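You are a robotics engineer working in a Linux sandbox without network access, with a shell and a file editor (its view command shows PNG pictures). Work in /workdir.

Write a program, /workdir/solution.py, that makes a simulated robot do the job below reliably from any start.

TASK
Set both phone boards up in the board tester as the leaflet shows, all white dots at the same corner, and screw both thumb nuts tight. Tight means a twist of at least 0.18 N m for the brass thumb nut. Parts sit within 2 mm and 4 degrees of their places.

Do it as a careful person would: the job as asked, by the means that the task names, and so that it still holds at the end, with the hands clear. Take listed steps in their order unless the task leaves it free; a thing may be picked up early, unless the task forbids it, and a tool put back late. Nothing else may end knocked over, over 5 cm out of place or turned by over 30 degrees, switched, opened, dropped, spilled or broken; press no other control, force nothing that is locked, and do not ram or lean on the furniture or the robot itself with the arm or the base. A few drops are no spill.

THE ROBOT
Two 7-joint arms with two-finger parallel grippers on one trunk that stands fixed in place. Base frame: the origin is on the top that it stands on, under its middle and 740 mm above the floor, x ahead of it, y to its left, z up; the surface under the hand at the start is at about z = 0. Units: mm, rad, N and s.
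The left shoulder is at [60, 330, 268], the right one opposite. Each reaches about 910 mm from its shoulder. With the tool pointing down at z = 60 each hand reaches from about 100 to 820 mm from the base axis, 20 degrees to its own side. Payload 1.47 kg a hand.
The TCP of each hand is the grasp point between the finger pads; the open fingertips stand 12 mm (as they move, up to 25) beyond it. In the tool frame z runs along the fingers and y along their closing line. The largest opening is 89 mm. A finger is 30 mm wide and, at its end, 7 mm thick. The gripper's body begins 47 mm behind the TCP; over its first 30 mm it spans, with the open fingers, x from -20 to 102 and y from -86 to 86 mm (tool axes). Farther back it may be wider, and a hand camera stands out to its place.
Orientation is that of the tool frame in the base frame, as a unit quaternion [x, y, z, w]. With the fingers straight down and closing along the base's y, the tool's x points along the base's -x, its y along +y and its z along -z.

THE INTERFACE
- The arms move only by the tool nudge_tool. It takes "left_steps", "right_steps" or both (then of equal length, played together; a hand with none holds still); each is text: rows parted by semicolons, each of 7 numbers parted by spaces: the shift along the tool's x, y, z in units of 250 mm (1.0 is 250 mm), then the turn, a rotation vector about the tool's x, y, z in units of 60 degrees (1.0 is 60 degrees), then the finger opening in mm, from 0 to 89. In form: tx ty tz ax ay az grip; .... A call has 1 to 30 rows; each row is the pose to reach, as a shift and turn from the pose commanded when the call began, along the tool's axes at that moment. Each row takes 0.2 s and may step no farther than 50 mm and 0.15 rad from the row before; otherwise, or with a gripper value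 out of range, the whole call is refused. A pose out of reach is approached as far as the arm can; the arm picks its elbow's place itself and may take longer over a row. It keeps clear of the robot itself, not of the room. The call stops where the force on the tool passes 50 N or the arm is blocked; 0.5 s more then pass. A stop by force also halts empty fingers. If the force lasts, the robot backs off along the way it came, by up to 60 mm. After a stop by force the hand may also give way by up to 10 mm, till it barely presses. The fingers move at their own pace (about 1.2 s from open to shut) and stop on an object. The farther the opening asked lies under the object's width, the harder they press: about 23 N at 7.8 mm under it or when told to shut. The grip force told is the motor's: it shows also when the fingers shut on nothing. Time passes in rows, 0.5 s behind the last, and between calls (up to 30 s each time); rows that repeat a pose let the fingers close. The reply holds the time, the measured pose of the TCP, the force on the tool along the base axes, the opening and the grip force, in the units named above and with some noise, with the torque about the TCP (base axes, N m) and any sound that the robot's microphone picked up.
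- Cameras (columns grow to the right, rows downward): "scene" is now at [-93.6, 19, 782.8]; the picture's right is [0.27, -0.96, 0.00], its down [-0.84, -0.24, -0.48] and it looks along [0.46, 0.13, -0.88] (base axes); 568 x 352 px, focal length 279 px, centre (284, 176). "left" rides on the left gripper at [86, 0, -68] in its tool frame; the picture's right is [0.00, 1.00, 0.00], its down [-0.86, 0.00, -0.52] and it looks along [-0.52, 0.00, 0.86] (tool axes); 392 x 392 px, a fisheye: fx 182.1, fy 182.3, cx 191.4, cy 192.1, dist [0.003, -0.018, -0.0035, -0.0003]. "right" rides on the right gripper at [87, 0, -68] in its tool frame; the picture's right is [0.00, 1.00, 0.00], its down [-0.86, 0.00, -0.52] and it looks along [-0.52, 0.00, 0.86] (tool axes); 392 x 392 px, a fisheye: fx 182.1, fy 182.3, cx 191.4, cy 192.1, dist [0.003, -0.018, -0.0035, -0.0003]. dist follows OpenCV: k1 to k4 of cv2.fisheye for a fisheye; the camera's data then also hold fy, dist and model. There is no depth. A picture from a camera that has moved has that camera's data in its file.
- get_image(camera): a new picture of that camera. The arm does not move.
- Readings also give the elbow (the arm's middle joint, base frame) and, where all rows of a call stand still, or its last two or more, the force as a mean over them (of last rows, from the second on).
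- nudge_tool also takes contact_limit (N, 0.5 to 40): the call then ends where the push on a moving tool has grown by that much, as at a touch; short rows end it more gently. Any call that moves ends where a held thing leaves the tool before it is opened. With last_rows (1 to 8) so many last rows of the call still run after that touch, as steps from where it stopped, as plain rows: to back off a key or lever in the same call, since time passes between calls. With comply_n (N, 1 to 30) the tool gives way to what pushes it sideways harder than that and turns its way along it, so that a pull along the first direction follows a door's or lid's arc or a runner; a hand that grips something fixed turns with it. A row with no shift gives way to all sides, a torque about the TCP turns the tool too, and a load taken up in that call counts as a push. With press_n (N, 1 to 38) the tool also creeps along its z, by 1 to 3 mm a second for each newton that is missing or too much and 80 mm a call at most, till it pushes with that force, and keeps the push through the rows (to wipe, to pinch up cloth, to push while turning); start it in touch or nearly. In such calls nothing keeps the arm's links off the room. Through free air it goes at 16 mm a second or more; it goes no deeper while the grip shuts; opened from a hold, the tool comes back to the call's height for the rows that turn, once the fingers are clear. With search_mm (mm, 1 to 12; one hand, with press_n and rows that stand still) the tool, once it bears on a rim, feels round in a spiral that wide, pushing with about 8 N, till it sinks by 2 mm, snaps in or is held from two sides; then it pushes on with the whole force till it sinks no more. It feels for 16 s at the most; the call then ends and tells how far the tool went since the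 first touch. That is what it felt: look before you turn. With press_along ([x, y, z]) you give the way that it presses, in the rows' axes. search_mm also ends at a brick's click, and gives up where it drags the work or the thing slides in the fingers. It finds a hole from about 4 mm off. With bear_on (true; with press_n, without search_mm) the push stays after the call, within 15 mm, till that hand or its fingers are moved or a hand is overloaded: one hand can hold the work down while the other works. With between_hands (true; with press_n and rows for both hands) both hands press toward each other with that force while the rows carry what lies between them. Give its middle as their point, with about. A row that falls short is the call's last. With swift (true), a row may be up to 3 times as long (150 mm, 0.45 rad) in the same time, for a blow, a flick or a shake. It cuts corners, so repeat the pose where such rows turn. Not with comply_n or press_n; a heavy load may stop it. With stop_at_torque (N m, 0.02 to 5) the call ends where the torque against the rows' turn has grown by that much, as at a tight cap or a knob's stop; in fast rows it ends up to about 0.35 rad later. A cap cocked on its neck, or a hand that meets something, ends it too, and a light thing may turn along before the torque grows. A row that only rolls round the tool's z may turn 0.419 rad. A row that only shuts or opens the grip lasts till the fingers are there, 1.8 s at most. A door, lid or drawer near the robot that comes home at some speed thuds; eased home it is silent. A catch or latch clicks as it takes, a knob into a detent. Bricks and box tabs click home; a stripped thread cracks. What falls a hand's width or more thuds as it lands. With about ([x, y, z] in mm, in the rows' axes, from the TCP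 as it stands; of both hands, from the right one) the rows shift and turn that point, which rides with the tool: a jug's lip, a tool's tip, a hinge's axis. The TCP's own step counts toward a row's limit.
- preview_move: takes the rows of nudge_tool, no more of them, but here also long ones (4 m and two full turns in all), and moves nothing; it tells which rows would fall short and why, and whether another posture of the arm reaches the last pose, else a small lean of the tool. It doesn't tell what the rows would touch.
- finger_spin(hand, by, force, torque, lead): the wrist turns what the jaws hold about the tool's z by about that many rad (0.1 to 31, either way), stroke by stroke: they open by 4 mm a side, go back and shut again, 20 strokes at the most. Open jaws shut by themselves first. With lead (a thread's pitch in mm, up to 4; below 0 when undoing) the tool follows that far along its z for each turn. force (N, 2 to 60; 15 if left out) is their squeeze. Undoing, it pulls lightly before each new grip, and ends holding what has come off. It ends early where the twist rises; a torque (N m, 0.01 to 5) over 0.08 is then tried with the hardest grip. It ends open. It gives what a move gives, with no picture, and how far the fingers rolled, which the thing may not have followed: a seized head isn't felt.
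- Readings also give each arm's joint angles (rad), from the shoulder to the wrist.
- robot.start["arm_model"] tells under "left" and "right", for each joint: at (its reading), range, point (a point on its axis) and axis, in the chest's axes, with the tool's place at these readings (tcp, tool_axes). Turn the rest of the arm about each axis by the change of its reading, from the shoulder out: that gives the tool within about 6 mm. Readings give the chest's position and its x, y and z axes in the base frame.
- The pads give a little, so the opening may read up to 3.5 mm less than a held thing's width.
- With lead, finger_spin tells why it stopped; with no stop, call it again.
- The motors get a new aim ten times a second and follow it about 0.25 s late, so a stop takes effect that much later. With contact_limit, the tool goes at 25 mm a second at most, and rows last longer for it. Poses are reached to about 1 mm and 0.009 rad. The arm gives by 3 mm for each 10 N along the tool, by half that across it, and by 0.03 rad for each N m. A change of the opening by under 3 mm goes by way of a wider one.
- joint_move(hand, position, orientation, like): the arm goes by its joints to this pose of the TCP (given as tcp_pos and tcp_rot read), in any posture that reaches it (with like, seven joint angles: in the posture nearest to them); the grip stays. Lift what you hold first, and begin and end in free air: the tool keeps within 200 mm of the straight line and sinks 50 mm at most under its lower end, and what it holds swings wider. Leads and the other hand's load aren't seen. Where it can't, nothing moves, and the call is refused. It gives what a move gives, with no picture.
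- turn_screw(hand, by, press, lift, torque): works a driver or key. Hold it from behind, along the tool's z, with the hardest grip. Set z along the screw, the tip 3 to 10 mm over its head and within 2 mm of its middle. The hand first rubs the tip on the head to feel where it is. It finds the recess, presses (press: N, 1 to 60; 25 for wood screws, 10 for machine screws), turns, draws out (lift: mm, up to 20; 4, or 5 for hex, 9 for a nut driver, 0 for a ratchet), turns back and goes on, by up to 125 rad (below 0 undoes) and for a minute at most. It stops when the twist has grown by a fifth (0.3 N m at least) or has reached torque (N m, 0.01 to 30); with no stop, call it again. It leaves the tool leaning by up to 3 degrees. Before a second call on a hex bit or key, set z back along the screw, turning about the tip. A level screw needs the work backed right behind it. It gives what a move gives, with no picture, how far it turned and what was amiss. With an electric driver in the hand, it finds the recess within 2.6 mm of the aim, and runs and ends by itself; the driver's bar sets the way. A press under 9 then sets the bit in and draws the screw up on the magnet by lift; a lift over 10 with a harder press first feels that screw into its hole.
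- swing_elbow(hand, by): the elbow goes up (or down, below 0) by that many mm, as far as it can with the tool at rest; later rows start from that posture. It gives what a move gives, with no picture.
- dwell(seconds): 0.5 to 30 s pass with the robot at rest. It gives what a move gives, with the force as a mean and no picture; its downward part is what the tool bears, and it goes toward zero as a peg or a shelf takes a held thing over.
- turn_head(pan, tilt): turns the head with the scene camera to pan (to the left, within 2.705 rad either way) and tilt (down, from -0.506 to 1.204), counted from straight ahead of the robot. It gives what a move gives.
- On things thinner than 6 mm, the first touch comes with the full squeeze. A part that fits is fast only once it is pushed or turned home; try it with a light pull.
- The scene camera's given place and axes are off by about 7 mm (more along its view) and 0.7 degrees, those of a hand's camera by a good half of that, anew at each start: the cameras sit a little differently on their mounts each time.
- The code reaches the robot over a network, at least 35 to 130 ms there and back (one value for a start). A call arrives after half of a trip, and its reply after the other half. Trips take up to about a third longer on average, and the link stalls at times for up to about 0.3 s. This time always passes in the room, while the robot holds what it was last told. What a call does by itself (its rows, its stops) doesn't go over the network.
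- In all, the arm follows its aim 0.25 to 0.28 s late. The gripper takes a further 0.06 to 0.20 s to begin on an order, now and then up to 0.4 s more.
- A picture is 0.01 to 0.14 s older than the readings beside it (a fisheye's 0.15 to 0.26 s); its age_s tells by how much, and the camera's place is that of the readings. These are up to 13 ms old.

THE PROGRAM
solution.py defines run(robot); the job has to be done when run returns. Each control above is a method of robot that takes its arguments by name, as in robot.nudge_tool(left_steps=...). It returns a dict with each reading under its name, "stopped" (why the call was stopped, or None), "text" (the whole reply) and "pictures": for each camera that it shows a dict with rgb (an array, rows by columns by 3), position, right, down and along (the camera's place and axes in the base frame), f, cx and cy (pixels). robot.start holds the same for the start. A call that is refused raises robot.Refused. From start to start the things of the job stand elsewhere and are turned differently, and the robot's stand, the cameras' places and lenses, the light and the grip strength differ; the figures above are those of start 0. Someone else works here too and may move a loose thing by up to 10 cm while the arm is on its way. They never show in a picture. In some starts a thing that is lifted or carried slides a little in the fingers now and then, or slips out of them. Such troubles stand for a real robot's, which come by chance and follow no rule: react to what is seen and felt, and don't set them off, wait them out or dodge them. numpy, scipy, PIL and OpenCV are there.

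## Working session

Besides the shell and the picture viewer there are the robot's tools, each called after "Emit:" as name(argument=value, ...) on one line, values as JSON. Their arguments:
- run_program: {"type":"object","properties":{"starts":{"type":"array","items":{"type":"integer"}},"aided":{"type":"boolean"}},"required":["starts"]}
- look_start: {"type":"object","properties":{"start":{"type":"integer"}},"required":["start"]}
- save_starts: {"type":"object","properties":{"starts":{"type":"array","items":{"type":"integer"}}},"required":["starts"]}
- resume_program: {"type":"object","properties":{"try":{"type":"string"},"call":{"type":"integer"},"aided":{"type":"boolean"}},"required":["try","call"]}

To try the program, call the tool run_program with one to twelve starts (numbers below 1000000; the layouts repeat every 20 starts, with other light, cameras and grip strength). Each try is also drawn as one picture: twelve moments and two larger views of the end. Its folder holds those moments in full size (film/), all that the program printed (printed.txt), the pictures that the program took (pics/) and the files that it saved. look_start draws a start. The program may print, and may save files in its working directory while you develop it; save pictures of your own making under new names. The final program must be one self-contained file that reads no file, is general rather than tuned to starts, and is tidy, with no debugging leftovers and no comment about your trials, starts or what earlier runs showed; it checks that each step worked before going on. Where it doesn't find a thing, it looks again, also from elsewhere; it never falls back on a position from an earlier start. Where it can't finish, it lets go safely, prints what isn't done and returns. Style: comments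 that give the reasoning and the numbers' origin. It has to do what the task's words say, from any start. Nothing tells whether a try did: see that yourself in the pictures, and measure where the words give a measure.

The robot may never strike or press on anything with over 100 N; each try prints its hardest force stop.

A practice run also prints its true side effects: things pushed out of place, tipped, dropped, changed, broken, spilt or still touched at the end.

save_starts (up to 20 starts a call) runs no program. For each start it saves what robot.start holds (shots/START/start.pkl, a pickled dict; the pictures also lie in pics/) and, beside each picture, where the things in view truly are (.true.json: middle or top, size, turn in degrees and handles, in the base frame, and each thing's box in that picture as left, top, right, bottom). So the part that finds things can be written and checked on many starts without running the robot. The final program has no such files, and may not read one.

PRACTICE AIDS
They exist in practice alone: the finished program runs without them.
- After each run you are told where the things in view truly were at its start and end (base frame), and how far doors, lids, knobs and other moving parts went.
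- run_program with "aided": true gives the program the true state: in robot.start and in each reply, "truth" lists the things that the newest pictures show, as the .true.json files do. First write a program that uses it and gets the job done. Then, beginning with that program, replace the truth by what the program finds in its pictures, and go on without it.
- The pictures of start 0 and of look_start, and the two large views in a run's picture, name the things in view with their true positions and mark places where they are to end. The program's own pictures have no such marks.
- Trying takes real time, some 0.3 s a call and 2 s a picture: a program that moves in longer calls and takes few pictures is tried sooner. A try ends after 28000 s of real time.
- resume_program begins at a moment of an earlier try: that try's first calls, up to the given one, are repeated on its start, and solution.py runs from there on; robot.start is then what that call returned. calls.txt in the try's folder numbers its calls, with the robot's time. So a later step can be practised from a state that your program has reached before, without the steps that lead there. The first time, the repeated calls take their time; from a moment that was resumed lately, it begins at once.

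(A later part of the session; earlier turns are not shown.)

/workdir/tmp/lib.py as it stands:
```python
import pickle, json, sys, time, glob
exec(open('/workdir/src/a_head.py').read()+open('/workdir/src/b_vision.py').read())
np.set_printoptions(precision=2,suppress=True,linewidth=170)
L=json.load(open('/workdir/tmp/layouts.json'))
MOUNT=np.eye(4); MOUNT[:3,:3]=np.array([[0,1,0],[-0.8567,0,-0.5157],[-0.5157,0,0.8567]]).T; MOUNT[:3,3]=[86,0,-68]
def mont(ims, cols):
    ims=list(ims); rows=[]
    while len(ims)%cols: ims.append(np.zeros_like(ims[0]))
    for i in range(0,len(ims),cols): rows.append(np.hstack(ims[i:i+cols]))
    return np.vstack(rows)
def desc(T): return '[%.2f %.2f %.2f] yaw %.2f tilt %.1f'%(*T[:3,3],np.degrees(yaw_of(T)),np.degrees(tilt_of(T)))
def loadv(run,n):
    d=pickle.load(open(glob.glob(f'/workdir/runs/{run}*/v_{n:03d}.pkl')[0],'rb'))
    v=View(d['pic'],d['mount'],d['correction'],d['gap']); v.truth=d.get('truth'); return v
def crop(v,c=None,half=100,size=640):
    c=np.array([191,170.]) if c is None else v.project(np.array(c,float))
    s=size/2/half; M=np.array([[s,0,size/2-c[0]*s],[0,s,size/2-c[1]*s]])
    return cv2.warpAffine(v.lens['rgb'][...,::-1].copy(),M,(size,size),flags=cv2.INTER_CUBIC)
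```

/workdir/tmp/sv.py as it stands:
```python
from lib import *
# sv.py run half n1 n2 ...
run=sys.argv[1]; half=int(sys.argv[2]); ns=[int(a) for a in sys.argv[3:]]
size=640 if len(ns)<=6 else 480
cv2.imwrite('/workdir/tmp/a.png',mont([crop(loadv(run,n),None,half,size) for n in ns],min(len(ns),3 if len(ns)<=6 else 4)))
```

Emit:
run_program(starts=[24,35,25,37], aided=true)

```text
start 24: the program ran to its end; ended at 825 s after 482 calls; force stops 0; side effects: none; picture: runs/020_start24/film.png
truly, at the start (base frame, mm): tester base middle [400.0, 205.0, 29.0], turned -5.0 degrees; locating plate middle [402.0, 369.0, 22.0], turned -100.0 degrees; signal board middle [294.0, 88.0, 19.0], turned -88.0 degrees; pin plate middle [486.0, 355.0, 22.0], turned -100.0 degrees; logic board middle [222.0, 86.0, 19.0], turned -88.0 degrees; pressure plate middle [318.0, 383.0, 21.0], turned -100.0 degrees; brass thumb nut middle [416.0, -96.0, 8.0], turned 134.0 degrees; brass thumb nut middle [488.0, -4.0, 8.0], turned -38.0 degrees; plate rest middle [402.0, 369.0, 9.0], turned -100.0 degrees; board rest middle [259.0, 59.0, 9.0], turned -88.0 degrees; board tester leaflet middle [665.0, 200.0, 133.0], turned -91.0 degrees
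truly, at the end (base frame, mm): tester base middle [397.0, 206.0, 29.0], turned -6.0 degrees; locating plate middle [397.0, 207.0, 25.0], turned -6.0 degrees; pin plate middle [397.0, 206.0, 34.0], turned -6.0 degrees; logic board middle [397.0, 206.0, 37.0], turned -6.0 degrees; pressure plate middle [397.0, 206.0, 43.0], turned -6.0 degrees; brass thumb nut middle [444.0, 201.0, 54.0], turned -35.0 degrees; brass thumb nut middle [349.0, 211.0, 54.0], turned -94.0 degrees; plate rest middle [402.0, 369.0, 9.0], turned -100.0 degrees; board rest middle [259.0, 59.0, 9.0], turned -88.0 degrees; board tester leaflet middle [665.0, 200.0, 133.0], turned -91.0 degrees
                                                                                                   .                                                                                                   .                                                                                                   .                                                                                                   .                                                                                                   .                                                                                                   .                                                                                                   .                                                                                                   .                                                                                                   .                                                                                                   .                                                                                                   .                                                                                                   .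                                                                                                   .                                                                                                   .                                                                                                   .                                                                                                   .                                                                                                   .                                                                                                   .                                                                                                   .                                                                                                   .                                                                                                   .                                                                                                   .                                                                                                   .                                                                                                   .

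start 35: the program ran to its end; ended at 1369 s after 680 calls; force stops 0; side effects: none; picture: runs/020_start35/film.png
truly, at the start (base frame, mm): tester base middle [299.0, 172.0, 29.0], turned -88.0 degrees; locating plate middle [290.0, 372.0, 22.0], turned -90.0 degrees; signal board middle [320.0, -9.0, 19.0], turned -108.0 degrees; pin plate middle [375.0, 372.0, 22.0], turned -90.0 degrees; logic board middle [251.0, 13.0, 19.0], turned -108.0 degrees; pressure plate middle [205.0, 372.0, 21.0], turned -90.0 degrees; brass thumb nut middle [342.0, -158.0, 8.0], turned -129.0 degrees; brass thumb nut middle [343.0, -91.0, 12.0], turned -95.0 degrees; board tester leaflet middle [577.0, 202.0, 133.0], turned -80.0 degrees; plate rest middle [290.0, 372.0, 9.0], turned -90.0 degrees; board rest middle [277.0, -25.0, 9.0], turned -108.0 degrees; insulating tape middle [610.0, -350.0, 10.0], turned -90.0 degrees
truly, at the end (base frame, mm): tester base middle [298.0, 173.0, 29.0], turned -88.0 degrees; locating plate middle [298.0, 173.0, 25.0], turned -88.0 degrees; pin plate middle [298.0, 172.0, 34.0], turned -88.0 degrees; logic board middle [299.0, 172.0, 37.0], turned -88.0 degrees; pressure plate middle [298.0, 173.0, 43.0], turned -88.0 degrees; brass thumb nut middle [296.0, 221.0, 54.0], turned -115.0 degrees; brass thumb nut middle [300.0, 125.0, 54.0], turned -108.0 degrees; plate rest middle [290.0, 372.0, 9.0], turned -90.0 degrees; board tester leaflet middle [577.0, 202.0, 133.0], turned -80.0 degrees; board rest middle [277.0, -24.0, 9.0], turned -108.0 degrees
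                                                                                                   .                                                                                                   .                                                                                                   .                                                                                                   .                                                                                                   .                                                                                                   .                                                                                                   .                                                                                                   .                                                                                                   .                                                                                                   .                                                                                                   .                                                                                                   .                                                                                                   .                                                                                                   .                                                                                                   .                                                                                                   .                                                                                                   .                                                                                                   .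                                                                                                   .                                                                                                   .                                                                                                   .                                                                                                   .                                                                                                   .                                                                                                   .

start 25: the program ran to its end; ended at 1139 s after 593 calls; force stops 0; side effects: none; picture: runs/020_start25/film.png
truly, at the start (base frame, mm): tester base middle [398.0, 79.0, 29.0], turned 173.0 degrees; locating plate middle [409.0, 235.0, 22.0], turned -95.0 degrees; signal board middle [464.0, -45.0, 19.0], turned -65.0 degrees; pin plate middle [494.0, 228.0, 22.0], turned -95.0 degrees; logic board middle [398.0, -76.0, 19.0], turned -65.0 degrees; pressure plate middle [325.0, 243.0, 21.0], turned -95.0 degrees; brass thumb nut middle [205.0, -55.0, 8.0], turned -102.0 degrees; brass thumb nut middle [533.0, -56.0, 13.0], turned 108.0 degrees; plate rest middle [409.0, 235.0, 9.0], turned -95.0 degrees; board tester leaflet middle [658.0, 35.0, 133.0], turned -89.0 degrees; board rest middle [443.0, -86.0, 9.0], turned -65.0 degrees
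truly, at the end (base frame, mm): tester base middle [397.0, 80.0, 29.0], turned 174.0 degrees; locating plate middle [397.0, 80.0, 25.0], turned 174.0 degrees; pin plate middle [397.0, 80.0, 34.0], turned 174.0 degrees; logic board middle [397.0, 79.0, 37.0], turned 174.0 degrees; pressure plate middle [397.0, 80.0, 42.0], turned 174.0 degrees; brass thumb nut middle [349.0, 85.0, 54.0], turned -86.0 degrees; brass thumb nut middle [445.0, 75.0, 54.0], turned -41.0 degrees; board tester leaflet middle [658.0, 35.0, 133.0], turned -89.0 degrees; board rest middle [443.0, -86.0, 9.0], turned -65.0 degrees; plate rest middle [409.0, 235.0, 9.0], turned -95.0 degrees
                                                                                                   .                                                                                                   .                                                                                                   .                                                                                                   .                                                                                                   .                                                                                                   .                                                                                                   .                                                                                                   .                                                                                                   .                                                                                                   .                                                                                                   .                                                                                                   .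                                                                                                   .                                                                                                   .                                                                                                   .                                                                                                   .                                                                                                   .                                                                                                   .                                                                                                   .                                                                                                   .                                                                                                   .                                                                                                   .                                                                                                   .                                                                                                   .

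start 37: the program ran to its end; ended at 1001 s after 814 calls; force stops 0; side effects: none; picture: runs/020_start37/film.png
truly, at the start (base frame, mm): tester base middle [336.0, 132.0, 29.0], turned -118.0 degrees; locating plate middle [287.0, 378.0, 22.0], turned -97.0 degrees; signal board middle [362.0, -43.0, 19.0], turned -95.0 degrees; pin plate middle [372.0, 368.0, 22.0], turned -97.0 degrees; logic board middle [290.0, -36.0, 19.0], turned -95.0 degrees; pressure plate middle [203.0, 388.0, 21.0], turned -97.0 degrees; brass thumb nut middle [388.0, -151.0, 12.0], turned 118.0 degrees; brass thumb nut middle [405.0, -82.0, 12.0], turned -87.0 degrees; board tester leaflet middle [559.0, 51.0, 133.0], turned -95.0 degrees; board rest middle [324.0, -68.0, 9.0], turned -95.0 degrees; insulating tape middle [610.0, -350.0, 10.0], turned -90.0 degrees; plate rest middle [287.0, 378.0, 9.0], turned -97.0 degrees
truly, at the end (base frame, mm): tester base middle [336.0, 133.0, 29.0], turned -118.0 degrees; locating plate middle [336.0, 133.0, 25.0], turned -118.0 degrees; pin plate middle [336.0, 133.0, 34.0], turned -118.0 degrees; logic board middle [337.0, 133.0, 37.0], turned -117.0 degrees; pressure plate middle [336.0, 133.0, 46.0], turned -118.0 degrees; brass thumb nut middle [358.0, 176.0, 53.0], turned 53.0 degrees; brass thumb nut middle [411.0, -82.0, 12.0], turned -85.0 degrees; board rest middle [329.0, -71.0, 9.0], turned -94.0 degrees; board tester leaflet middle [559.0, 51.0, 133.0], turned -95.0 degrees; insulating tape middle [610.0, -350.0, 10.0], turned -90.0 degrees
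                                                                                                   .                                                                                                   .                                                                                                   .                                                                                                   .                                                                                                   .                                                                                                   .                                                                                                   .                                                                                                   .                                                                                                   .                                                                                                   .                                                                                                   .                                                                                                   .                                                                                                   .                                                                                                   .                                                                                                   .                                                                                                   .                                                                                                   .                                                                                                   .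                                                                                                   .                                                                                                   .                                                                                                   .                                                                                                   .                                                                                                   .                                                                                                   .
```

```bash
cd /workdir; cat > tmp/sum.sh <<'E'
#!/bin/sh
# short account of a run
for d in runs/$1*; do echo "== $d"; grep -E "SETBACK|OFF |<< nut|strokes:|END|Traceback|Error|Not finished|Both boards|Trying again: (no loose|the .* was not found)|>> (survey|put_back|hand_over|calibrate)|<< press_home False|TEXT|joint_move" $d/printed.txt | grep -v "changed by as much" | sed -E 's/^ +t: .*(fingers rolled.*)/        \1/; s/\{.hand.: //; s/TRUE/T/; s/the (left|right) tool went since the first touch/went/' | cut -c1-${2:-170}; done
E
tmp/sum.sh 020_start37 190
```

```text
== runs/020_start37
   0.0 >> calibrate
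  70.9 OFF locating plate [-0.07 -0.10 -0.85] yaw -0.37 tilt 0.0 q 0.90 dot 0.71 T [336.0, 132.0] yaw -118.0 tilt 0 z [20.0, 29.0]
 113.1 OFF signal board [0.03 0.12 0.00] yaw 0.15 tilt 0.0 q 0.92  T [336.0, 132.0] yaw -118.0 tilt 0 z [26.0, 29.0]
 165.4 OFF pin plate [-0.53 0.17 0.40] yaw 0.03 tilt 0.0 q 0.90 dot 0.66 T [336.0, 133.0] yaw -118.0 tilt 0 z [29.0, 38.0]
 207.7 OFF logic board [-0.08 -0.19 0.00] yaw 0.08 tilt 0.0 q 0.92  T [336.0, 133.0] yaw -118.0 tilt 0 z [35.0, 38.0]
 257.9 OFF pressure plate [0.12 -0.01 0.34] yaw 0.12 tilt 0.0 q 0.83 dot 0.71 T [335.0, 132.0] yaw -118.0 tilt 0 z [38.0, 46.0]
 280.2 >> put_back
 338.1 #333 TEXT ['went: [0.4, 1.7, -4.0]', 'stopped in row 2 (left hand): it sank and bears again, or is held from two sides; the commanded pose is now the measured one']
        fingers rolled: 20.42 | strokes: 7
 419.8 << nut height 3.01 T [358.0, 176.0] yaw 146.0 tilt 0 z [49.0, 64.0]
        fingers rolled: 19.862 | strokes: 9 | stopped: the twist at the wrist rose to the torque asked for
 522.9 << nut height -0.64 T [358.0, 176.0] yaw 53.0 tilt 0 z [46.0, 61.0]
 542.2 SETBACK the fingers met something on the way to the thumb nut
 566.2 SETBACK the fingers met something on the way to the thumb nut
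 589.4 SETBACK the fingers met something on the way to the thumb nut
 613.2 SETBACK the fingers met something on the way to the thumb nut
 637.0 SETBACK the fingers met something on the way to the thumb nut
 660.1 SETBACK the fingers met something on the way to the thumb nut
 683.3 SETBACK the fingers met something on the way to the thumb nut
 706.3 SETBACK the fingers met something on the way to the thumb nut
 734.0 #567 TEXT ['stopped in row 3 (left hand): the held thing left the tool; the commanded pose is now the measured one']
 735.4 SETBACK the thumb nut slipped out of the fingers
 757.4 SETBACK the fingers met something on the way to the thumb nut
 781.0 SETBACK the fingers met something on the way to the thumb nut
 804.3 SETBACK the fingers met something on the way to the thumb nut
 828.2 SETBACK the fingers met something on the way to the thumb nut
 851.6 SETBACK the fingers met something on the way to the thumb nut
 875.2 SETBACK the fingers met something on the way to the thumb nut
 898.7 SETBACK the fingers met something on the way to the thumb nut
 922.0 SETBACK the fingers met something on the way to the thumb nut
 945.5 SETBACK the fingers met something on the way to the thumb nut
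 969.1 SETBACK the fingers met something on the way to the thumb nut
 994.5 SETBACK the fingers met something on the way to the thumb nut
Not finished, as too many attempts failed, the last as the fingers met something on the way to the thumb nut. Not done: thumb nuts not made sure of: 2.
1000.8 END real 748 s, calls 814, looks 76
```

View /workdir/runs/020_start37/film.png

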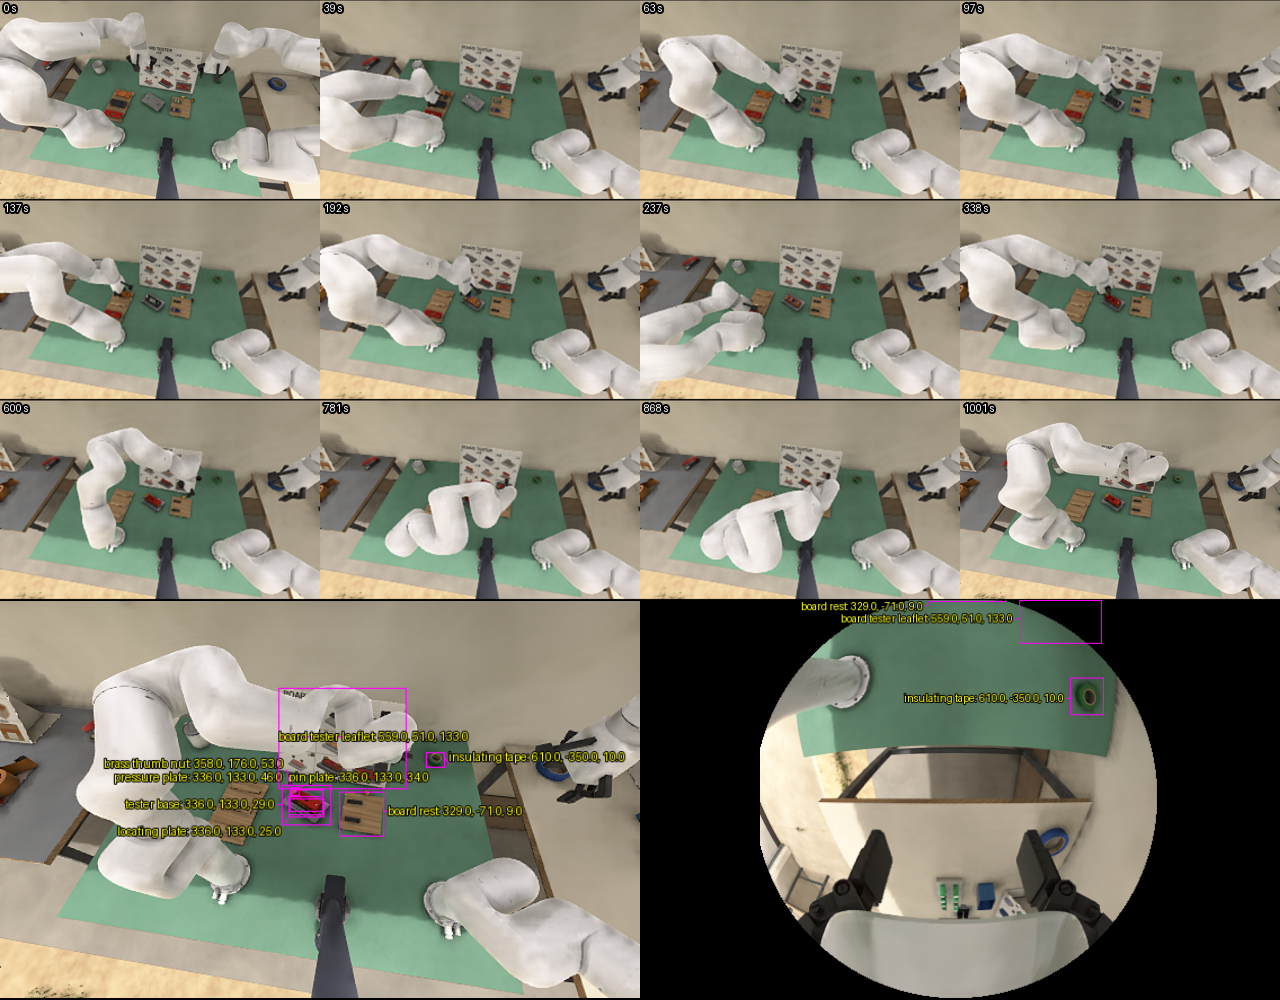

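```bash
cd /workdir; awk '$1>=523 && $1<=592' runs/020_start37/printed.txt | cut -c1-230; awk '$1>=715 && $1<=736' runs/020_start37/printed.txt | cut -c1-200
```

```text
 526.8 #371 look 36 left [326.9 -90.5 100.2] yaw 18.6 lean [ 0.2 -0. ] j7 76 elbow z 537 
 526.8    spot thumb nut ['0.49 [406. -82.]', '0.12 [274. -12.]', '0.12 [392. -20.]', '0.12 [ 384. -124.]']
 529.8 #376 look 37 left [404.4 -81.2 90.6] yaw 47.2 lean [-0.2 -0.2] j7 95 elbow z 518 
 529.8    fit_nut [398.66 -81.33 8.01] yaw -34.01 tilt 64.7 axis [ 0.9  -0.07  0.43] misfit 0.0204 TRUE [407.0, -82.0] yaw -87.0 tilt 62 z [-5.0, 30.0]
 529.8    fit_edges thumb nut [408.41 -82.19 2.93] yaw 0.00 tilt 0.0 q 0.47 n 40 TRUE [407.0, -82.0] yaw -87.0 tilt 62 z [-5.0, 30.0] 
 533.3 >> take thumb nut  
 534.9   grip 35.7 gap 36.2 force 0.0 F [-0.5, 0.0, 0.9] z 89.3
 539.9 #384   approach in 4 calls miss [ 0.6   0.75 -0.15] rot [-0.04  0.06 -0.08]
 542.2 #385   feel from [ 0.6   0.75 15.48] TOUCH miss [0.2  0.05 7.58] rot [-0.04  0.06 -0.08] z 37.9 F [0.8, 0.1, 0.7] gap 36.2
 542.2 SETBACK the fingers met something on the way to the thumb nut
 542.2 >> recover
 543.4   grip 48.2 gap 48.1 force 0.0 F [0.1, -1.1, -0.3] z 37.8
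 546.6   grip 89.0 gap 88.8 force 0.0 F [0.1, 0.0, 0.5] z 99.3
 546.6 >> fetch_nut
 549.5 #393 look 38 left [332.5 -82.0 100.9] yaw 1.8 lean [0.2 0.1] j7 59 elbow z 538 
 549.5    spot thumb nut ['0.50 [406.13 -82.03]', '0.12 [392.13 -20.03]', '0.11 [ 384.13 -126.03]']
 553.2 #398 look 39 left [405.3 -80.6 89.5] yaw -55.3 lean [0.2 0.2] j7 -2 elbow z 518 
 553.2    fit_nut [398.73 -80.91 7.91] yaw 33.20 tilt 65.1 axis [ 0.9  -0.08  0.42] misfit 0.0188 TRUE [407.0, -82.0] yaw -86.0 tilt 62 z [-5.0, 30.0]
 553.2    fit_edges thumb nut [408.55 -81.23 2.25] yaw 0.00 tilt 0.0 q 0.52 n 45 TRUE [407.0, -82.0] yaw -86.0 tilt 62 z [-5.0, 30.0] 
 556.7 >> take thumb nut  
 558.7   grip 35.9 gap 36.1 force 0.0 F [-0.1, -0.5, 0.5] z 89.8
 563.8 #406   approach in 4 calls miss [-0.4  -0.3  -1.28] rot [0.06 0.06 0.08]
 566.2 #407   feel from [-0.4  -0.3  14.36] TOUCH miss [-0.   -0.5   7.46] rot [0.06 0.06 0.08] z 37.6 F [0.2, 0.6, 0.6] gap 36.1
 566.2 SETBACK the fingers met something on the way to the thumb nut
 566.2 >> recover
 567.4   grip 48.1 gap 48.2 force 0.0 F [-0.5, 0.3, 0.9] z 37.6
 570.3   grip 89.0 gap 88.8 force 0.1 F [0.7, -0.8, -0.6] z 99.8
 570.3 >> fetch_nut
 573.2 #415 look 40 left [332.1 -81.5 99.5] yaw 1.8 lean [0.2 0.2] j7 58 elbow z 540 
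 573.2    spot thumb nut ['0.50 [406.22 -81.76]', '0.12 [392.22 -19.76]', '0.11 [ 384.22 -125.76]']
 577.0 #420 look 41 left [406.0 -80.4 90.9] yaw -55.7 lean [-0.1 -0. ] j7 -4 elbow z 518 
 577.0    fit_nut [398.68 -81.11 7.81] yaw 33.64 tilt 65.1 axis [ 0.91 -0.04  0.42] misfit 0.0156 TRUE [407.0, -82.0] yaw -86.0 tilt 61 z [-5.0, 30.0]
 577.0    fit_edges thumb nut [408.55 -81.41 3.14] yaw -0.00 tilt 0.0 q 0.52 n 45 TRUE [407.0, -82.0] yaw -86.0 tilt 61 z [-5.0, 30.0] 
 580.5 >> take thumb nut  
 582.1   grip 35.9 gap 35.9 force 0.0 F [0.4, -0.2, -0.3] z 89.7
 587.2 #428   approach in 4 calls miss [-0.24  0.76  0.3 ] rot [-0.07  0.21  0.14]
 589.4 #429   feel from [-0.24  0.76 15.94] TOUCH miss [-0.14 -0.24  7.54] rot [-0.07  0.21  0.14] z 37.6 F [-0.1, 0.8, 0.7] gap 35.9
 589.4 SETBACK the fingers met something on the way to the thumb nut
 589.4 >> recover
 590.6   grip 47.9 gap 47.9 force 0.0 F [0.0, 0.5, 0.1] z 37.5
 717.2 #552 look 53 left [405.9 -79.8 90.9] yaw -55.5 lean [-0.  -0.1] j7 -17 elbow z 512 
 717.2    fit_nut [399.16 -81.34 9.28] yaw 36.76 tilt 67.4 axis [ 0.92 -0.06  0.38] misfit 0.0209 TRUE [408.0, -82.0] yaw -87.0 tilt 63 z [-5.0, 30.0]
 717.2    fit_edges thumb nut [409.29 -82.07 3.57] yaw -0.00 tilt 0.0 q 0.46 n 40 TRUE [408.0, -82.0] yaw -87.0 tilt 63 z [-5.0, 30.0] 
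 720.6 >> take thumb nut  
 722.2   grip 35.9 gap 35.4 force 0.0 F [0.4, 0.8, -0.3] z 89.0
 726.9 #560   approach in 4 calls miss [0.6  0.08 0.83] rot [ 0.12 -0.16 -0.01]
 729.3 #561   feel from [ 0.6   0.08 16.47] TOUCH miss [-0.7  -0.52  6.67] rot [ 0.04 -0.16 -0.15] z 37.8 F [-0.4, 0.3, 1.0] gap 35.4
 730.9   settle in 2 calls miss [-0.6  -0.42  0.16]
 732.1   grip 17.9 gap 22.8 force 11.9 F [-1.6, -0.3, 5.3] z 39.0
 732.8 #566 look 54 left [396.4 -81.8 39.1] yaw -3.6 lean [-0.1 30.2] j7 58 elbow z 481 
 732.8    best_fit thumb nut [402.03 -82.14 10.45] yaw 30.89 tilt 62.4 q 0.92
 732.8    note held says [397.79 -81.89 9.39] yaw 36.58 tilt 67.4 bias [ 4.2  -0.02  1.22] TRUE [409.0, -83.0] yaw -86.0 tilt 60 z [-5.0, 30.0]
 734.0 #567 TEXT ['stopped in row 3 (left hand): the held thing left the tool; the commanded pose is now the measured one']
 735.4 SETBACK the thumb nut slipped out of the fingers
 735.4 >> recover
```

```bash
cd /workdir; tmp/sum.sh 020_start2 150; tmp/sum.sh 020_start35 150
```

```text
== runs/020_start24
   0.0 >> calibrate
  87.0 OFF locating plate [-0.27 -0.01 -1.22] yaw 0.02 tilt 0.0 q 0.90 dot 0.60 T [401.0, 205.0] yaw -5.0 tilt 0 z [20.0, 29.0]
 132.3 OFF signal board [-0.05 0.10 -0.00] yaw -0.01 tilt 0.0 q 0.90  T [401.0, 205.0] yaw -6.0 tilt 0 z [26.0, 29.0]
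 195.7 OFF pin plate [-0.40 0.12 -0.36] yaw -0.09 tilt 0.0 q 0.85 dot 0.55 T [400.0, 205.0] yaw -5.0 tilt 0 z [29.0, 38.0]
 240.1 OFF logic board [0.11 -0.20 -0.00] yaw -0.16 tilt 0.0 q 0.80  T [400.0, 205.0] yaw -6.0 tilt 0 z [35.0, 38.0]
 301.7 OFF pressure plate [-0.58 0.17 0.14] yaw 0.28 tilt 0.0 q 0.73 dot 0.61 T [400.0, 205.0] yaw -5.0 tilt 0 z [38.0, 46.0]
 352.6 #319 TEXT ['went: [-3.4, 2.3, -2.2]', 'stopped in row 2 (left hand): it sank and bears again, or is held from two sides; the commanded pose is 
        fingers rolled: 19.722 | strokes: 7
 431.9 << nut height 4.00 T [349.0, 211.0] yaw 11.0 tilt 0 z [49.0, 64.0]
        fingers rolled: 19.722 | strokes: 7
 516.7 << nut height 0.14 T [349.0, 211.0] yaw -41.0 tilt 0 z [46.0, 61.0]
        fingers rolled: 0.716 | strokes: 2 | stopped: the twist at the wrist rose to the torque asked for
 545.7 << nut height 0.12 T [349.0, 211.0] yaw -94.0 tilt 0 z [46.0, 61.0]
 587.7 #403 TEXT ['went: [-1.6, -0.9, -1.2]', 'stopped in row 2 (left hand): it sank and bears again, or is held from two sides; the commanded pose is
        fingers rolled: 14.294 | strokes: 9
 670.2 << nut height 4.52 T [444.0, 201.0] yaw -3.0 tilt 0 z [50.0, 65.0]
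        fingers rolled: 19.548 | strokes: 7
 763.4 << nut height 1.18 T [444.0, 201.0] yaw -30.0 tilt 0 z [47.0, 62.0]
        fingers rolled: 0.035 | strokes: 2 | stopped: the twist at the wrist rose to the torque asked for
 790.7 << nut height 1.24 T [444.0, 201.0] yaw -35.0 tilt 0 z [47.0, 62.0]
 796.2 << nut height 0.01 T [349.0, 211.0] yaw -94.0 tilt 0 z [46.0, 61.0]
        fingers rolled: 0.017 | strokes: 2 | stopped: the twist at the wrist rose to the torque asked for
 821.9 << nut height -0.02 T [349.0, 211.0] yaw -94.0 tilt 0 z [46.0, 61.0]
Both boards are set up in the tester and both thumb nuts are tight.
 825.4 END real 711 s, calls 482, looks 51
== runs/020_start25
   0.0 >> calibrate
  79.0 OFF locating plate [-0.38 0.17 0.03] yaw 0.10 tilt 0.0 q 0.93 dot 0.76 T [398.0, 79.0] yaw 174.0 tilt 0 z [20.0, 29.0]
 130.5 OFF signal board [0.10 0.17 0.00] yaw -0.49 tilt 0.0 q 1.00  T [398.0, 79.0] yaw 173.0 tilt 0 z [26.0, 29.0]
 192.0 OFF pin plate [0.16 -0.36 0.40] yaw 0.01 tilt 0.0 q 0.91 dot 0.79 T [398.0, 80.0] yaw 173.0 tilt 0 z [29.0, 38.0]
 244.2 OFF logic board [0.24 0.18 0.00] yaw -0.23 tilt 0.0 q 0.95  T [398.0, 79.0] yaw 173.0 tilt 0 z [35.0, 38.0]
 302.0 OFF pressure plate [0.09 -0.24 0.71] yaw -0.05 tilt 0.0 q 0.89 dot 0.87 T [398.0, 79.0] yaw 173.0 tilt 0 z [38.0, 46.0]
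 311.7 #295 joint_move 'left', 'position': [300.0, 480.0, 320.0], 'orientation': [0.7071067811865476, -0.7071067811865475, -4.329780281177466e-17, -1.
 344.9 >> put_back
 400.1 #365 TEXT ['went: [-1.1, 1.5, -3.2]', 'stopped in row 2 (left hand): it sank and bears again, or is held from two sides; the commanded pose is 
        fingers rolled: 19.722 | strokes: 7
 477.9 << nut height 3.93 T [445.0, 75.0] yaw 60.0 tilt 0 z [49.0, 64.0]
        fingers rolled: 20.246 | strokes: 7
 563.0 << nut height 1.29 T [445.0, 75.0] yaw -1.0 tilt 0 z [46.0, 61.0]
        fingers rolled: 0.82 | strokes: 2 | stopped: the twist at the wrist rose to the torque asked for
 593.9 << nut height 0.72 T [445.0, 75.0] yaw -41.0 tilt 0 z [46.0, 61.0]
 641.3 #452 TEXT ['went: [1.3, 0.1, -2.4]', 'stopped in row 2 (left hand): it sank and bears again, or is held from two sides; the commanded pose is n
        fingers rolled: 19.548 | strokes: 7
 717.7 << nut height 7.42 T [349.0, 85.0] yaw -115.0 tilt 0 z [52.0, 67.0]
        fingers rolled: 19.548 | strokes: 7
 805.9 << nut height 7.05 T [349.0, 85.0] yaw -147.0 tilt 0 z [52.0, 67.0]
        fingers rolled: 17.61 | strokes: 8
 893.5 << nut height 4.93 T [349.0, 85.0] yaw -97.0 tilt 0 z [51.0, 66.0]
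        fingers rolled: 19.548 | strokes: 7
 981.4 << nut height 2.17 T [349.0, 85.0] yaw -135.0 tilt 0 z [47.0, 63.0]
        fingers rolled: 14.312 | strokes: 7
1061.8 << nut height 1.18 T [349.0, 85.0] yaw -97.0 tilt 0 z [47.0, 62.0]
        fingers rolled: 4.328 | strokes: 4 | stopped: the twist at the wrist rose to the torque asked for
1102.9 << nut height 1.56 T [349.0, 85.0] yaw -86.0 tilt 0 z [47.0, 62.0]
1107.9 << nut height 1.68 T [445.0, 75.0] yaw -41.0 tilt 0 z [46.0, 61.0]
        fingers rolled: 0.506 | strokes: 2 | stopped: the twist at the wrist rose to the torque asked for
1135.8 << nut height 1.46 T [445.0, 75.0] yaw -41.0 tilt 0 z [46.0, 61.0]
Both boards are set up in the tester and both thumb nuts are tight.
1139.2 END real 997 s, calls 592, looks 60
== runs/020_start35
   0.0 >> calibrate
  82.9 OFF locating plate [0.17 -0.12 -0.41] yaw -0.10 tilt 0.0 q 0.91 dot 0.69 T [299.0, 172.0] yaw -88.0 tilt 0 z [20.0, 29.0]
 123.7 OFF signal board [0.00 -0.18 0.00] yaw -0.45 tilt 0.0 q 0.93  T [299.0, 172.0] yaw -88.0 tilt 0 z [26.0, 29.0]
 186.4 OFF pin plate [-0.05 0.18 0.47] yaw -0.07 tilt 0.0 q 0.84 dot 0.45 T [299.0, 173.0] yaw -88.0 tilt 0 z [29.0, 38.0]
 230.8 OFF logic board [-0.22 0.04 0.00] yaw -0.46 tilt 0.0 q 1.00  T [299.0, 172.0] yaw -88.0 tilt 0 z [35.0, 38.0]
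 282.5 OFF pressure plate [-0.04 -0.35 0.56] yaw -0.16 tilt 0.0 q 0.89 dot 0.68 T [298.0, 173.0] yaw -88.0 tilt 0 z [38.0, 46.0]
 326.4 #326 TEXT ['went: [-1.0, -0.9, -3.6]', 'stopped in row 2 (left hand): it sank and bears again, or is held from two sides; the commanded pose is
        fingers rolled: 19.199 | strokes: 7
 402.4 << nut height 3.16 T [297.0, 220.0] yaw 9.0 tilt 0 z [49.0, 64.0]
        fingers rolled: 19.199 | strokes: 7
 486.8 << nut height 0.39 T [297.0, 220.0] yaw -13.0 tilt 0 z [46.0, 61.0]
        fingers rolled: 4.59 | strokes: 4 | stopped: the twist at the wrist rose to the torque asked for
 534.9 << nut height 0.12 T [297.0, 220.0] yaw -116.0 tilt 0 z [46.0, 61.0]
 559.7 #404 TEXT ['stopped in row 5 (left hand): the held thing left the tool; the commanded pose is now the measured one']
 559.7 SETBACK the thumb nut slipped out of the fingers
 589.9 >> put_back
 630.4 >> put_back
 681.3 #517 TEXT ['went: [-0.4, 0.8, -5.8]', 'stopped in row 2 (left hand): it sank and bears again, or is held from two sides; the commanded pose is 
        fingers rolled: 18.762 | strokes: 8
 768.1 << nut height 3.92 T [300.0, 124.0] yaw 48.0 tilt 0 z [49.0, 64.0]
        fingers rolled: 14.399 | strokes: 7 | stopped: it turns too hard, or the strokes slip, at about 0.27 N m
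 850.2 << nut height 1.65 T [300.0, 124.0] yaw -85.0 tilt 0 z [47.0, 62.0]
        fingers rolled: 11.851 | strokes: 10 | stopped: the twist at the wrist rose to the torque asked for
 942.9 << nut height 1.44 T [300.0, 124.0] yaw -109.0 tilt 0 z [47.0, 62.0]
 948.0 << nut height -0.28 T [297.0, 220.0] yaw -116.0 tilt 0 z [46.0, 61.0]
        fingers rolled: 14.137 | strokes: 9
1035.0 << nut height 0.16 T [297.0, 220.0] yaw -116.0 tilt 0 z [46.0, 61.0]
        fingers rolled: 14.137 | strokes: 9
1124.7 << nut height -0.12 T [296.0, 220.0] yaw -116.0 tilt 0 z [46.0, 61.0]
        fingers rolled: 16.232 | strokes: 7
1209.8 << nut height -0.16 T [296.0, 220.0] yaw -115.0 tilt 0 z [46.0, 61.0]
        fingers rolled: 8.971 | strokes: 7 | stopped: it turns too hard, or the strokes slip, at about 0.28 N m
1282.2 << nut height -0.32 T [296.0, 221.0] yaw -115.0 tilt 0 z [46.0, 61.0]
        fingers rolled: 12.113 | strokes: 8 | stopped: the twist at the wrist rose to the torque asked for
1366.1 << nut height 0.08 T [296.0, 221.0] yaw -115.0 tilt 0 z [46.0, 61.0]
Both boards are set up in the tester and both thumb nuts are tight.
1369.5 END real 1204 s, calls 680, looks 68
```

```bash
cd /workdir; for r in runs/02*_start[23]* runs/01[5-8]*; do echo "$r $(grep -E 'grip (1[0-9]|3[0-9]|4[0-9])\.[0-9] gap' $r/printed.txt | awk '$7>5{printf "%s/%s ", $5,$7}' | cut -c1-150)"; done; awk '$1>=940 && $1<=1036' runs/020_start35/printed.txt | cut -c1-220;  grep -A1 "finger_spin" runs/020_start35/printed.txt | grep -o "left_wrist_force.*left_finger_force[^|]*\|left_tcp_pos[^|]*" | paste - - | cut -c1-250
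```

```text
runs/020_start24 52.2/27.4 26.0/27.8 44.2/27.6 25.8/27.7 39.9/27.7 25.5/26.8 25.7/27.6 
runs/020_start25 51.9/21.3 26.1/22.2 44.1/21.2 26.0/21.9 39.8/24.8 25.1/21.3 25.2/21.1 25.2/21.3 
runs/020_start35 51.9/18.0 25.9/18.3 44.0/18.2 26.1/17.9 39.8/20.4 25.5/17.9 25.3/17.7 25.9/18.2 25.5/15.8 25.4/16.0 
runs/020_start37 51.9/19.8 26.2/16.8 44.0/16.9 26.1/16.7 39.9/21.7 25.2/17.0 25.2/16.5 22.8/11.9 
runs/015_start2 51.8/27.3 25.6/27.2 44.0/27.1 26.1/20.0 40.0/27.9 25.8/20.1 25.0/22.4 
runs/015_start7 
runs/016_start17 52.0/19.7 25.9/19.6 44.1/19.3 25.9/19.2 39.9/15.9 35.0/8.7 35.2/9.0 35.5/10.2 35.4/9.5 35.2/9.9 34.2/7.3 40.0/16.0 39.9/19.9 40.1/19.7 40.1/19.7 40.0/
runs/016_start7 52.0/26.6 26.0/24.3 44.1/20.5 26.1/24.4 40.0/27.9 26.1/25.2 25.7/21.9 
runs/017_start15 51.9/27.3 25.8/27.2 
runs/017_start16 51.8/23.6 26.0/23.9 26.2/23.7 43.7/23.3 26.2/23.2 40.0/23.6 
runs/017_start17 51.9/19.5 26.0/19.6 44.1/19.8 26.0/19.9 40.1/19.7 39.9/19.6 
runs/017_start3 52.1/27.1 25.9/27.5 44.0/27.2 25.9/27.2 40.3/27.4 
runs/018_start0 51.9/22.6 51.6/22.2 52.0/22.7 52.0/21.9 52.1/22.3 26.1/22.8 23.9/13.7 43.8/22.8 26.2/21.9 26.2/22.7 26.2/22.7 26.0/22.2 25.8/23.1 
runs/018_start3 52.1/27.1 25.7/26.8 25.6/27.0 26.2/27.4 25.5/27.8 26.0/27.3 44.1/26.9 43.4/26.9 43.9/27.9 44.2/27.1 43.9/27.5 43.9/27.3 44.2/27.2 44.2/27.1 43.7/27.7 
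 941.0 #564 look 55 left [238.4 119.0 106.0] yaw 28.0 lean [-0.   0.4] j7 58 elbow z 538 
 941.0    fit_edges tester base [298.50 171.91 0.01] yaw -87.90 tilt 0.0 q 0.86 n 107 TRUE [298.0, 172.0] yaw -88.0 tilt 0 z [0.0, 58.0] 
 942.9 #567 look 56 left [300.6 122.5 102.7] yaw 28.4 lean [-0.4  0. ] j7 55 elbow z 560 
 942.9    best_fit thumb nut [300.11 123.96 47.44] yaw -87.90 tilt 0.0 q 0.88
 942.9 << nut height 1.44 TRUE [300.0, 124.0] yaw -109.0 tilt 0 z [47.0, 62.0]
 942.9 >> inspect_nut -48.0
 943.8   grip 89.0 gap 88.5 force 0.0 F [-0.1, -0.4, 0.2] z 102.9
 946.2 #574 look 57 left [250.4 160.5 107.0] yaw 43.7 lean [0.2 0.3] j7 65 elbow z 525 
 946.2    fit_edges tester base [298.47 171.50 0.04] yaw -87.83 tilt 0.0 q 0.90 n 112 TRUE [298.0, 172.0] yaw -88.0 tilt 0 z [0.0, 58.0] 
 948.0 #577 look 58 left [296.8 219.2 106.3] yaw 44.1 lean [0.  0.4] j7 54 elbow z 536 
 948.0    best_fit thumb nut [296.52 219.59 45.72] yaw -87.83 tilt 0.0 q 0.96
 948.0 << nut height -0.28 TRUE [297.0, 220.0] yaw -116.0 tilt 0 z [46.0, 61.0]
 948.0 >> reach_for_nut 
 949.6   grip 38.0 gap 38.2 force 0.1 F [0.0, 0.3, 0.6] z 106.5
 953.9 #582   approach in 4 calls miss [ 0.05 -0.67 -0.12] rot [0.13 0.3  0.17]
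 953.9   settle in 0 calls miss [ 0.05 -0.67 -0.12]
1019.8 #583 finger_spin {'hand': 'left', 'by': 31.0, 'torque': 0.3, 'lead': np.float64(1.0)} 
1019.8 >> inspect_nut -48.0
1022.4   grip 89.0 gap 88.7 force 0.0 F [-0.1, -0.8, 0.7] z 101.1
1033.2 #593 look 59 left [250.1 160.1 104.1] yaw 43.8 lean [-0.1  0.1] j7 76 elbow z 539 
1033.2    fit_edges tester base [298.68 171.58 0.01] yaw -87.88 tilt 0.0 q 0.88 n 109 TRUE [298.0, 172.0] yaw -88.0 tilt 0 z [0.0, 58.0] 
1035.0 #596 look 60 left [297.8 218.0 104.7] yaw 43.7 lean [-0.1  0.1] j7 64 elbow z 544 
1035.0    best_fit thumb nut [296.77 219.74 46.16] yaw -87.88 tilt 0.0 q 0.91
1035.0 << nut height 0.16 TRUE [297.0, 220.0] yaw -116.0 tilt 0 z [46.0, 61.0]
1035.0 >> reach_for_nut 
left_tcp_pos: [296.1, 220.4, 77.4] 	left_wrist_force: [-0.1, 0.1, 0.5] | left_mean force: [0.23, -0.19, -0.86] | left_wrist_torque: [-0.01, 0.01, 0.01] | left_finger_gap: 38.3 | left_finger_force: 0.0 
left_tcp_pos: [296.5, 220.1, 75.2] 	left_wrist_force: [-0.4, 0.1, -0.7] | left_mean force: [-0.04, 0.0, 0.17] | left_wrist_torque: [-0.03, 0.01, 0.03] | left_finger_gap: 38.7 | left_finger_force: 0.1 
left_tcp_pos: [296.8, 220.5, 77.9] 	left_wrist_force: [0.0, 0.0, 0.6] | left_mean force: [-0.19, -0.15, -0.04] | left_wrist_torque: [-0.01, -0.02, 0.04] | left_finger_gap: 39.5 | left_finger_force: 0.0 
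left_tcp_pos: [300.2, 124.3, 78.8] 	left_wrist_force: [0.4, -0.3, -0.2] | left_mean force: [0.14, -0.13, -0.05] | left_wrist_torque: [-0.02, -0.01, 0.03] | left_finger_gap: 38.4 | left_finger_force: 0.1 
left_tcp_pos: [300.4, 124.2, 77.0] 	left_wrist_force: [0.7, -0.4, -0.3] | left_mean force: [-0.03, -0.11, -0.04] | left_wrist_torque: [0.0, -0.02, -0.03] | left_finger_gap: 39.5 | left_finger_force: 0.1 
left_tcp_pos: [300.3, 124.7, 78.6] 	left_wrist_force: [-0.8, 0.0, -0.4] | left_mean force: [0.07, 0.06, 0.27] | left_wrist_torque: [0.01, 0.01, 0.0] | left_finger_gap: 39.1 | left_finger_force: 0.1 
left_tcp_pos: [296.8, 220.7, 76.5] 	left_wrist_force: [0.8, -0.1, -0.4] | left_mean force: [-0.18, -0.24, -0.15] | left_wrist_torque: [0.03, -0.01, 0.0] | left_finger_gap: 38.7 | left_finger_force: 0.0 
left_tcp_pos: [296.4, 220.4, 78.0] 	left_wrist_force: [-0.3, -0.2, -0.4] | left_mean force: [0.07, -0.07, -0.03] | left_wrist_torque: [0.0, -0.01, -0.01] | left_finger_gap: 39.0 | left_finger_force: 0.0 
left_tcp_pos: [295.8, 220.4, 76.9] 	left_wrist_force: [-0.9, 0.3, 0.2] | left_mean force: [0.14, 0.08, -0.03] | left_wrist_torque: [0.01, -0.05, -0.01] | left_finger_gap: 38.3 | left_finger_force: 0.1 
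left_tcp_pos: [296.5, 220.9, 78.1] 	left_wrist_force: [-0.4, 0.1, 0.0] | left_mean force: [-0.12, -0.19, 0.08] | left_wrist_torque: [0.01, 0.0, -0.02] | left_finger_gap: 39.6 | left_finger_force: 0.1 
left_tcp_pos: [296.7, 221.3, 77.6] 	left_wrist_force: [-0.2, 0.4, -0.3] | left_mean force: [-0.01, 0.06, 0.23] | left_wrist_torque: [0.0, 0.01, 0.02] | left_finger_gap: 39.1 | left_finger_force: 0.0 
```

```bash
cd /workdir; python3 tmp/sv.py 020_start37 110 36 37 54 && echo ok; awk '$1>=540 && $1<=660' runs/020_start35/printed.txt | grep -vE "spot|approach|settle" | cut -c1-200
```

```text
ok
 540.4 #385 look 37 left [259.6 -103.8 98.7] yaw 11.9 lean [-0.   0.4] j7 49 elbow z 509 
 542.9 #390 look 38 left [345.2 -92.9 91.1] yaw 11.4 lean [ 0.1 -0.1] j7 39 elbow z 491 
 542.9    fit_nut [335.97 -89.90 6.40] yaw -26.13 tilt 58.2 axis [ 0.81 -0.24  0.53] misfit 0.0149 TRUE [343.0, -91.0] yaw -95.0 tilt 54 z [-6.0, 29.0]
 542.9    fit_edges thumb nut [343.84 -93.40 -1.56] yaw -0.00 tilt 0.0 q 0.49 n 43 TRUE [343.0, -91.0] yaw -95.0 tilt 54 z [-6.0, 29.0] 
 542.9    fit_edges thumb nut [343.94 -92.95 -0.00] yaw -0.00 tilt 0.0 q 0.46 n 40 TRUE [343.0, -91.0] yaw -95.0 tilt 54 z [-6.0, 29.0] 
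 545.4 >> take thumb nut  
 547.0   grip 35.9 gap 35.6 force 0.0 F [0.2, 0.2, 0.6] z 88.4
 554.4 #399   feel from [ 0.08  0.23 16.18] free miss [-0.82  0.23  0.78] rot [-0.  -0.   0.3] z 33.4 F [-0.8, 0.3, 1.1] gap 36.0
 556.7   grip 17.9 gap 25.3 force 17.7 F [-0.1, 1.1, 5.3] z 33.9
 557.4 #403 look 39 left [344.9 -94.0 33.7] yaw -16.3 lean [0.1 0.1] j7 10 elbow z 472 
 557.4    best_fit thumb nut [338.73 -91.54 10.63] yaw -25.84 tilt 58.0 q 0.92
 557.4    note held says [335.34 -91.15 6.20] yaw -25.84 tilt 58.0 bias [0. 0. 0.] TRUE [343.0, -92.0] yaw -97.0 tilt 52 z [-6.0, 29.0]
 559.7 #404 TEXT ['stopped in row 5 (left hand): the held thing left the tool; the commanded pose is now the measured one']
 559.7 SETBACK the thumb nut slipped out of the fingers
 559.7 >> recover
 560.7   grip 29.8 gap 30.1 force 0.0 F [0.3, 0.9, 0.0] z 98.8
 562.2   grip 89.0 gap 88.6 force 0.0 F [0.1, -0.4, -0.2] z 98.7
 562.2 >> fetch_nut
 564.6 #411 look 40 left [277.1 -77.7 100.1] yaw -21.5 lean [0.  0.1] j7 18 elbow z 529 
 566.9 #416 look 41 left [309.6 -100.5 98.7] yaw -20.2 lean [0.  0.2] j7 16 elbow z 508 
 570.9 #421 look 42 left [382.0 -119.7 89.6] yaw -20.2 lean [0.  0.2] j7 9 elbow z 475 
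 570.9    fit_nut [381.11 -117.53 13.98] yaw -0.00 tilt 177.8 axis [ 0.    0.04 -1.  ] misfit 0.0297 TRUE [381.0, -117.0] yaw -124.0 tilt 180 z [0.0, 15.0]
 570.9    fit_edges thumb nut [381.03 -117.46 -5.61] yaw 0.00 tilt 0.0 q 0.84 n 73 TRUE [381.0, -117.0] yaw -124.0 tilt 180 z [0.0, 15.0] 
 575.8 >> take thumb nut  
 577.4   grip 36.0 gap 35.5 force 0.0 F [-0.7, 0.4, 0.6] z 91.2
 585.0 #430   feel from [ 0.4   0.44 15.52] free miss [ 0.   -2.16  1.32] rot [ 0.11 -0.08 -0.16] z 29.6 F [0.6, -0.8, -0.2] gap 35.5
 587.5   grip 18.0 gap 25.9 force 18.2 F [0.0, 0.4, 0.6] z 29.0
 588.2 #434 look 43 left [381.8 -111.5 28.8] yaw 87.8 lean [ -0.2 -19.6] j7 84 elbow z 453 
 588.2    best_fit thumb nut [381.20 -118.54 14.87] yaw 0.00 tilt 178.1 q 0.62
 588.2    note held says [381.60 -118.50 13.82] yaw 0.01 tilt 177.8 bias [-0.4  -0.39 -0.97] TRUE [381.0, -117.0] yaw -124.0 tilt 180 z [0.0, 15.0]
 589.9 >> put_back
 589.9    preview: left hand would fall short: row 4, 5 (row 4: the arm would meet the other arm; short by 15.0 mm and 0.279 rad; no clear posture reaches the last pose from here; it does with the too
 589.9    preview: left hand would fall short: row 5, 6 (row 5: the arm would meet the other arm; short by 18.0 mm and 0.401 rad; no clear posture reaches the last pose from here; it does with the too
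 589.9    preview: left hand would fall short: row 5, 6 (row 5: the arm would meet the other arm; short by 18.0 mm and 0.489 rad; another posture of the arm reaches the last pose)
 603.7 #445   feel from [-0.39  0.02 16.37] TOUCH miss [1.01 0.12 3.77] rot [-0.05 -0.14 -0.31] z 24.9 F [-0.7, 0.0, 0.3] gap 25.5
 604.9   grip 36.0 gap 35.9 force 0.0 F [-0.6, -0.6, 0.7] z 24.9
 608.2   grip 89.0 gap 88.6 force 0.0 F [0.0, 0.4, -0.1] z 101.1
 608.2 << fetch_nut False
 608.2 >> fetch_nut
 612.0 #453 look 44 left [287.5 -148.1 99.2] yaw -25.5 lean [0.3 0.4] j7 36 elbow z 526 
 614.5 #458 look 45 left [353.4 -172.5 89.5] yaw -25.3 lean [-0. -0.] j7 30 elbow z 493 
 614.5    fit_nut [340.19 -166.21 12.10] yaw 172.48 tilt 98.3 axis [ 0.96 -0.26 -0.15] misfit 0.0100 TRUE [348.0, -168.0] yaw 72.0 tilt 90 z [-5.0, 31.0]
 614.5    fit_edges thumb nut [352.59 -170.21 4.65] yaw 0.00 tilt 0.0 q 0.48 n 42 TRUE [348.0, -168.0] yaw 72.0 tilt 90 z [-5.0, 31.0] 
 616.9 >> take thumb nut  
 618.5   grip 36.0 gap 35.5 force 0.0 F [0.3, -0.2, 0.6] z 89.6
 626.3 #467   feel from [-0.66  0.23 15.64] free miss [-0.46  0.43  0.44] rot [ 0.12 -0.03 -0.07] z 30.4 F [0.2, -0.7, -0.3] gap 35.5
 627.9   grip 18.0 gap 25.5 force 15.8 F [-0.2, -0.6, 0.3] z 30.3
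 628.7 #470 look 46 left [356.8 -171.8 30.1] yaw -15.0 lean [ -0.1 -20. ] j7 30 elbow z 422 
 628.7    best_fit thumb nut [339.86 -166.82 13.56] yaw 172.33 tilt 98.1 q 0.59
 628.7    note held says [339.67 -167.19 11.85] yaw 172.31 tilt 98.1 bias [0. 0. 0.] TRUE [348.0, -168.0] yaw 76.0 tilt 90 z [-6.0, 31.0]
 630.4 >> put_back
 641.5 #477   feel from [-0.67 -0.25 16.07] TOUCH miss [0.33 0.15 3.97] rot [-0.16  0.04  0.14] z 25.1 F [-0.7, 0.2, 1.3] gap 25.5
 642.6   grip 36.0 gap 35.9 force 0.0 F [-0.3, 0.2, -0.1] z 25.2
 646.1   grip 89.0 gap 88.7 force 0.0 F [-0.1, 0.3, -0.2] z 101.1
 646.1 << fetch_nut False
 646.1 >> fetch_nut
 650.0 #485 look 47 left [329.5 -169.1 99.6] yaw -22.3 lean [0.  0.1] j7 46 elbow z 505 
 652.4 #490 look 48 left [394.3 -187.1 88.9] yaw -22.3 lean [0.  0.1] j7 42 elbow z 472 
 652.4    fit_nut [397.00 -186.18 17.62] yaw 0.64 tilt 167.6 axis [-0.18  0.12 -0.98] misfit 0.0191 TRUE [396.0, -185.0] yaw 25.0 tilt 0 z [0.0, 15.0]
 652.4    fit_edges thumb nut [396.05 -185.74 0.22] yaw 0.00 tilt 0.0 q 0.96 n 82 TRUE [396.0, -185.0] yaw 25.0 tilt 0 z [0.0, 15.0] 
 652.4    fit_edges thumb nut [396.00 -185.71 0.00] yaw 0.00 tilt 0.0 q 0.96 n 82 TRUE [396.0, -185.0] yaw 25.0 tilt 0 z [0.0, 15.0] 
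 654.3 >> take thumb nut  
 655.8   grip 36.0 gap 35.7 force 0.1 F [-0.6, 0.3, -0.3] z 89.2
```

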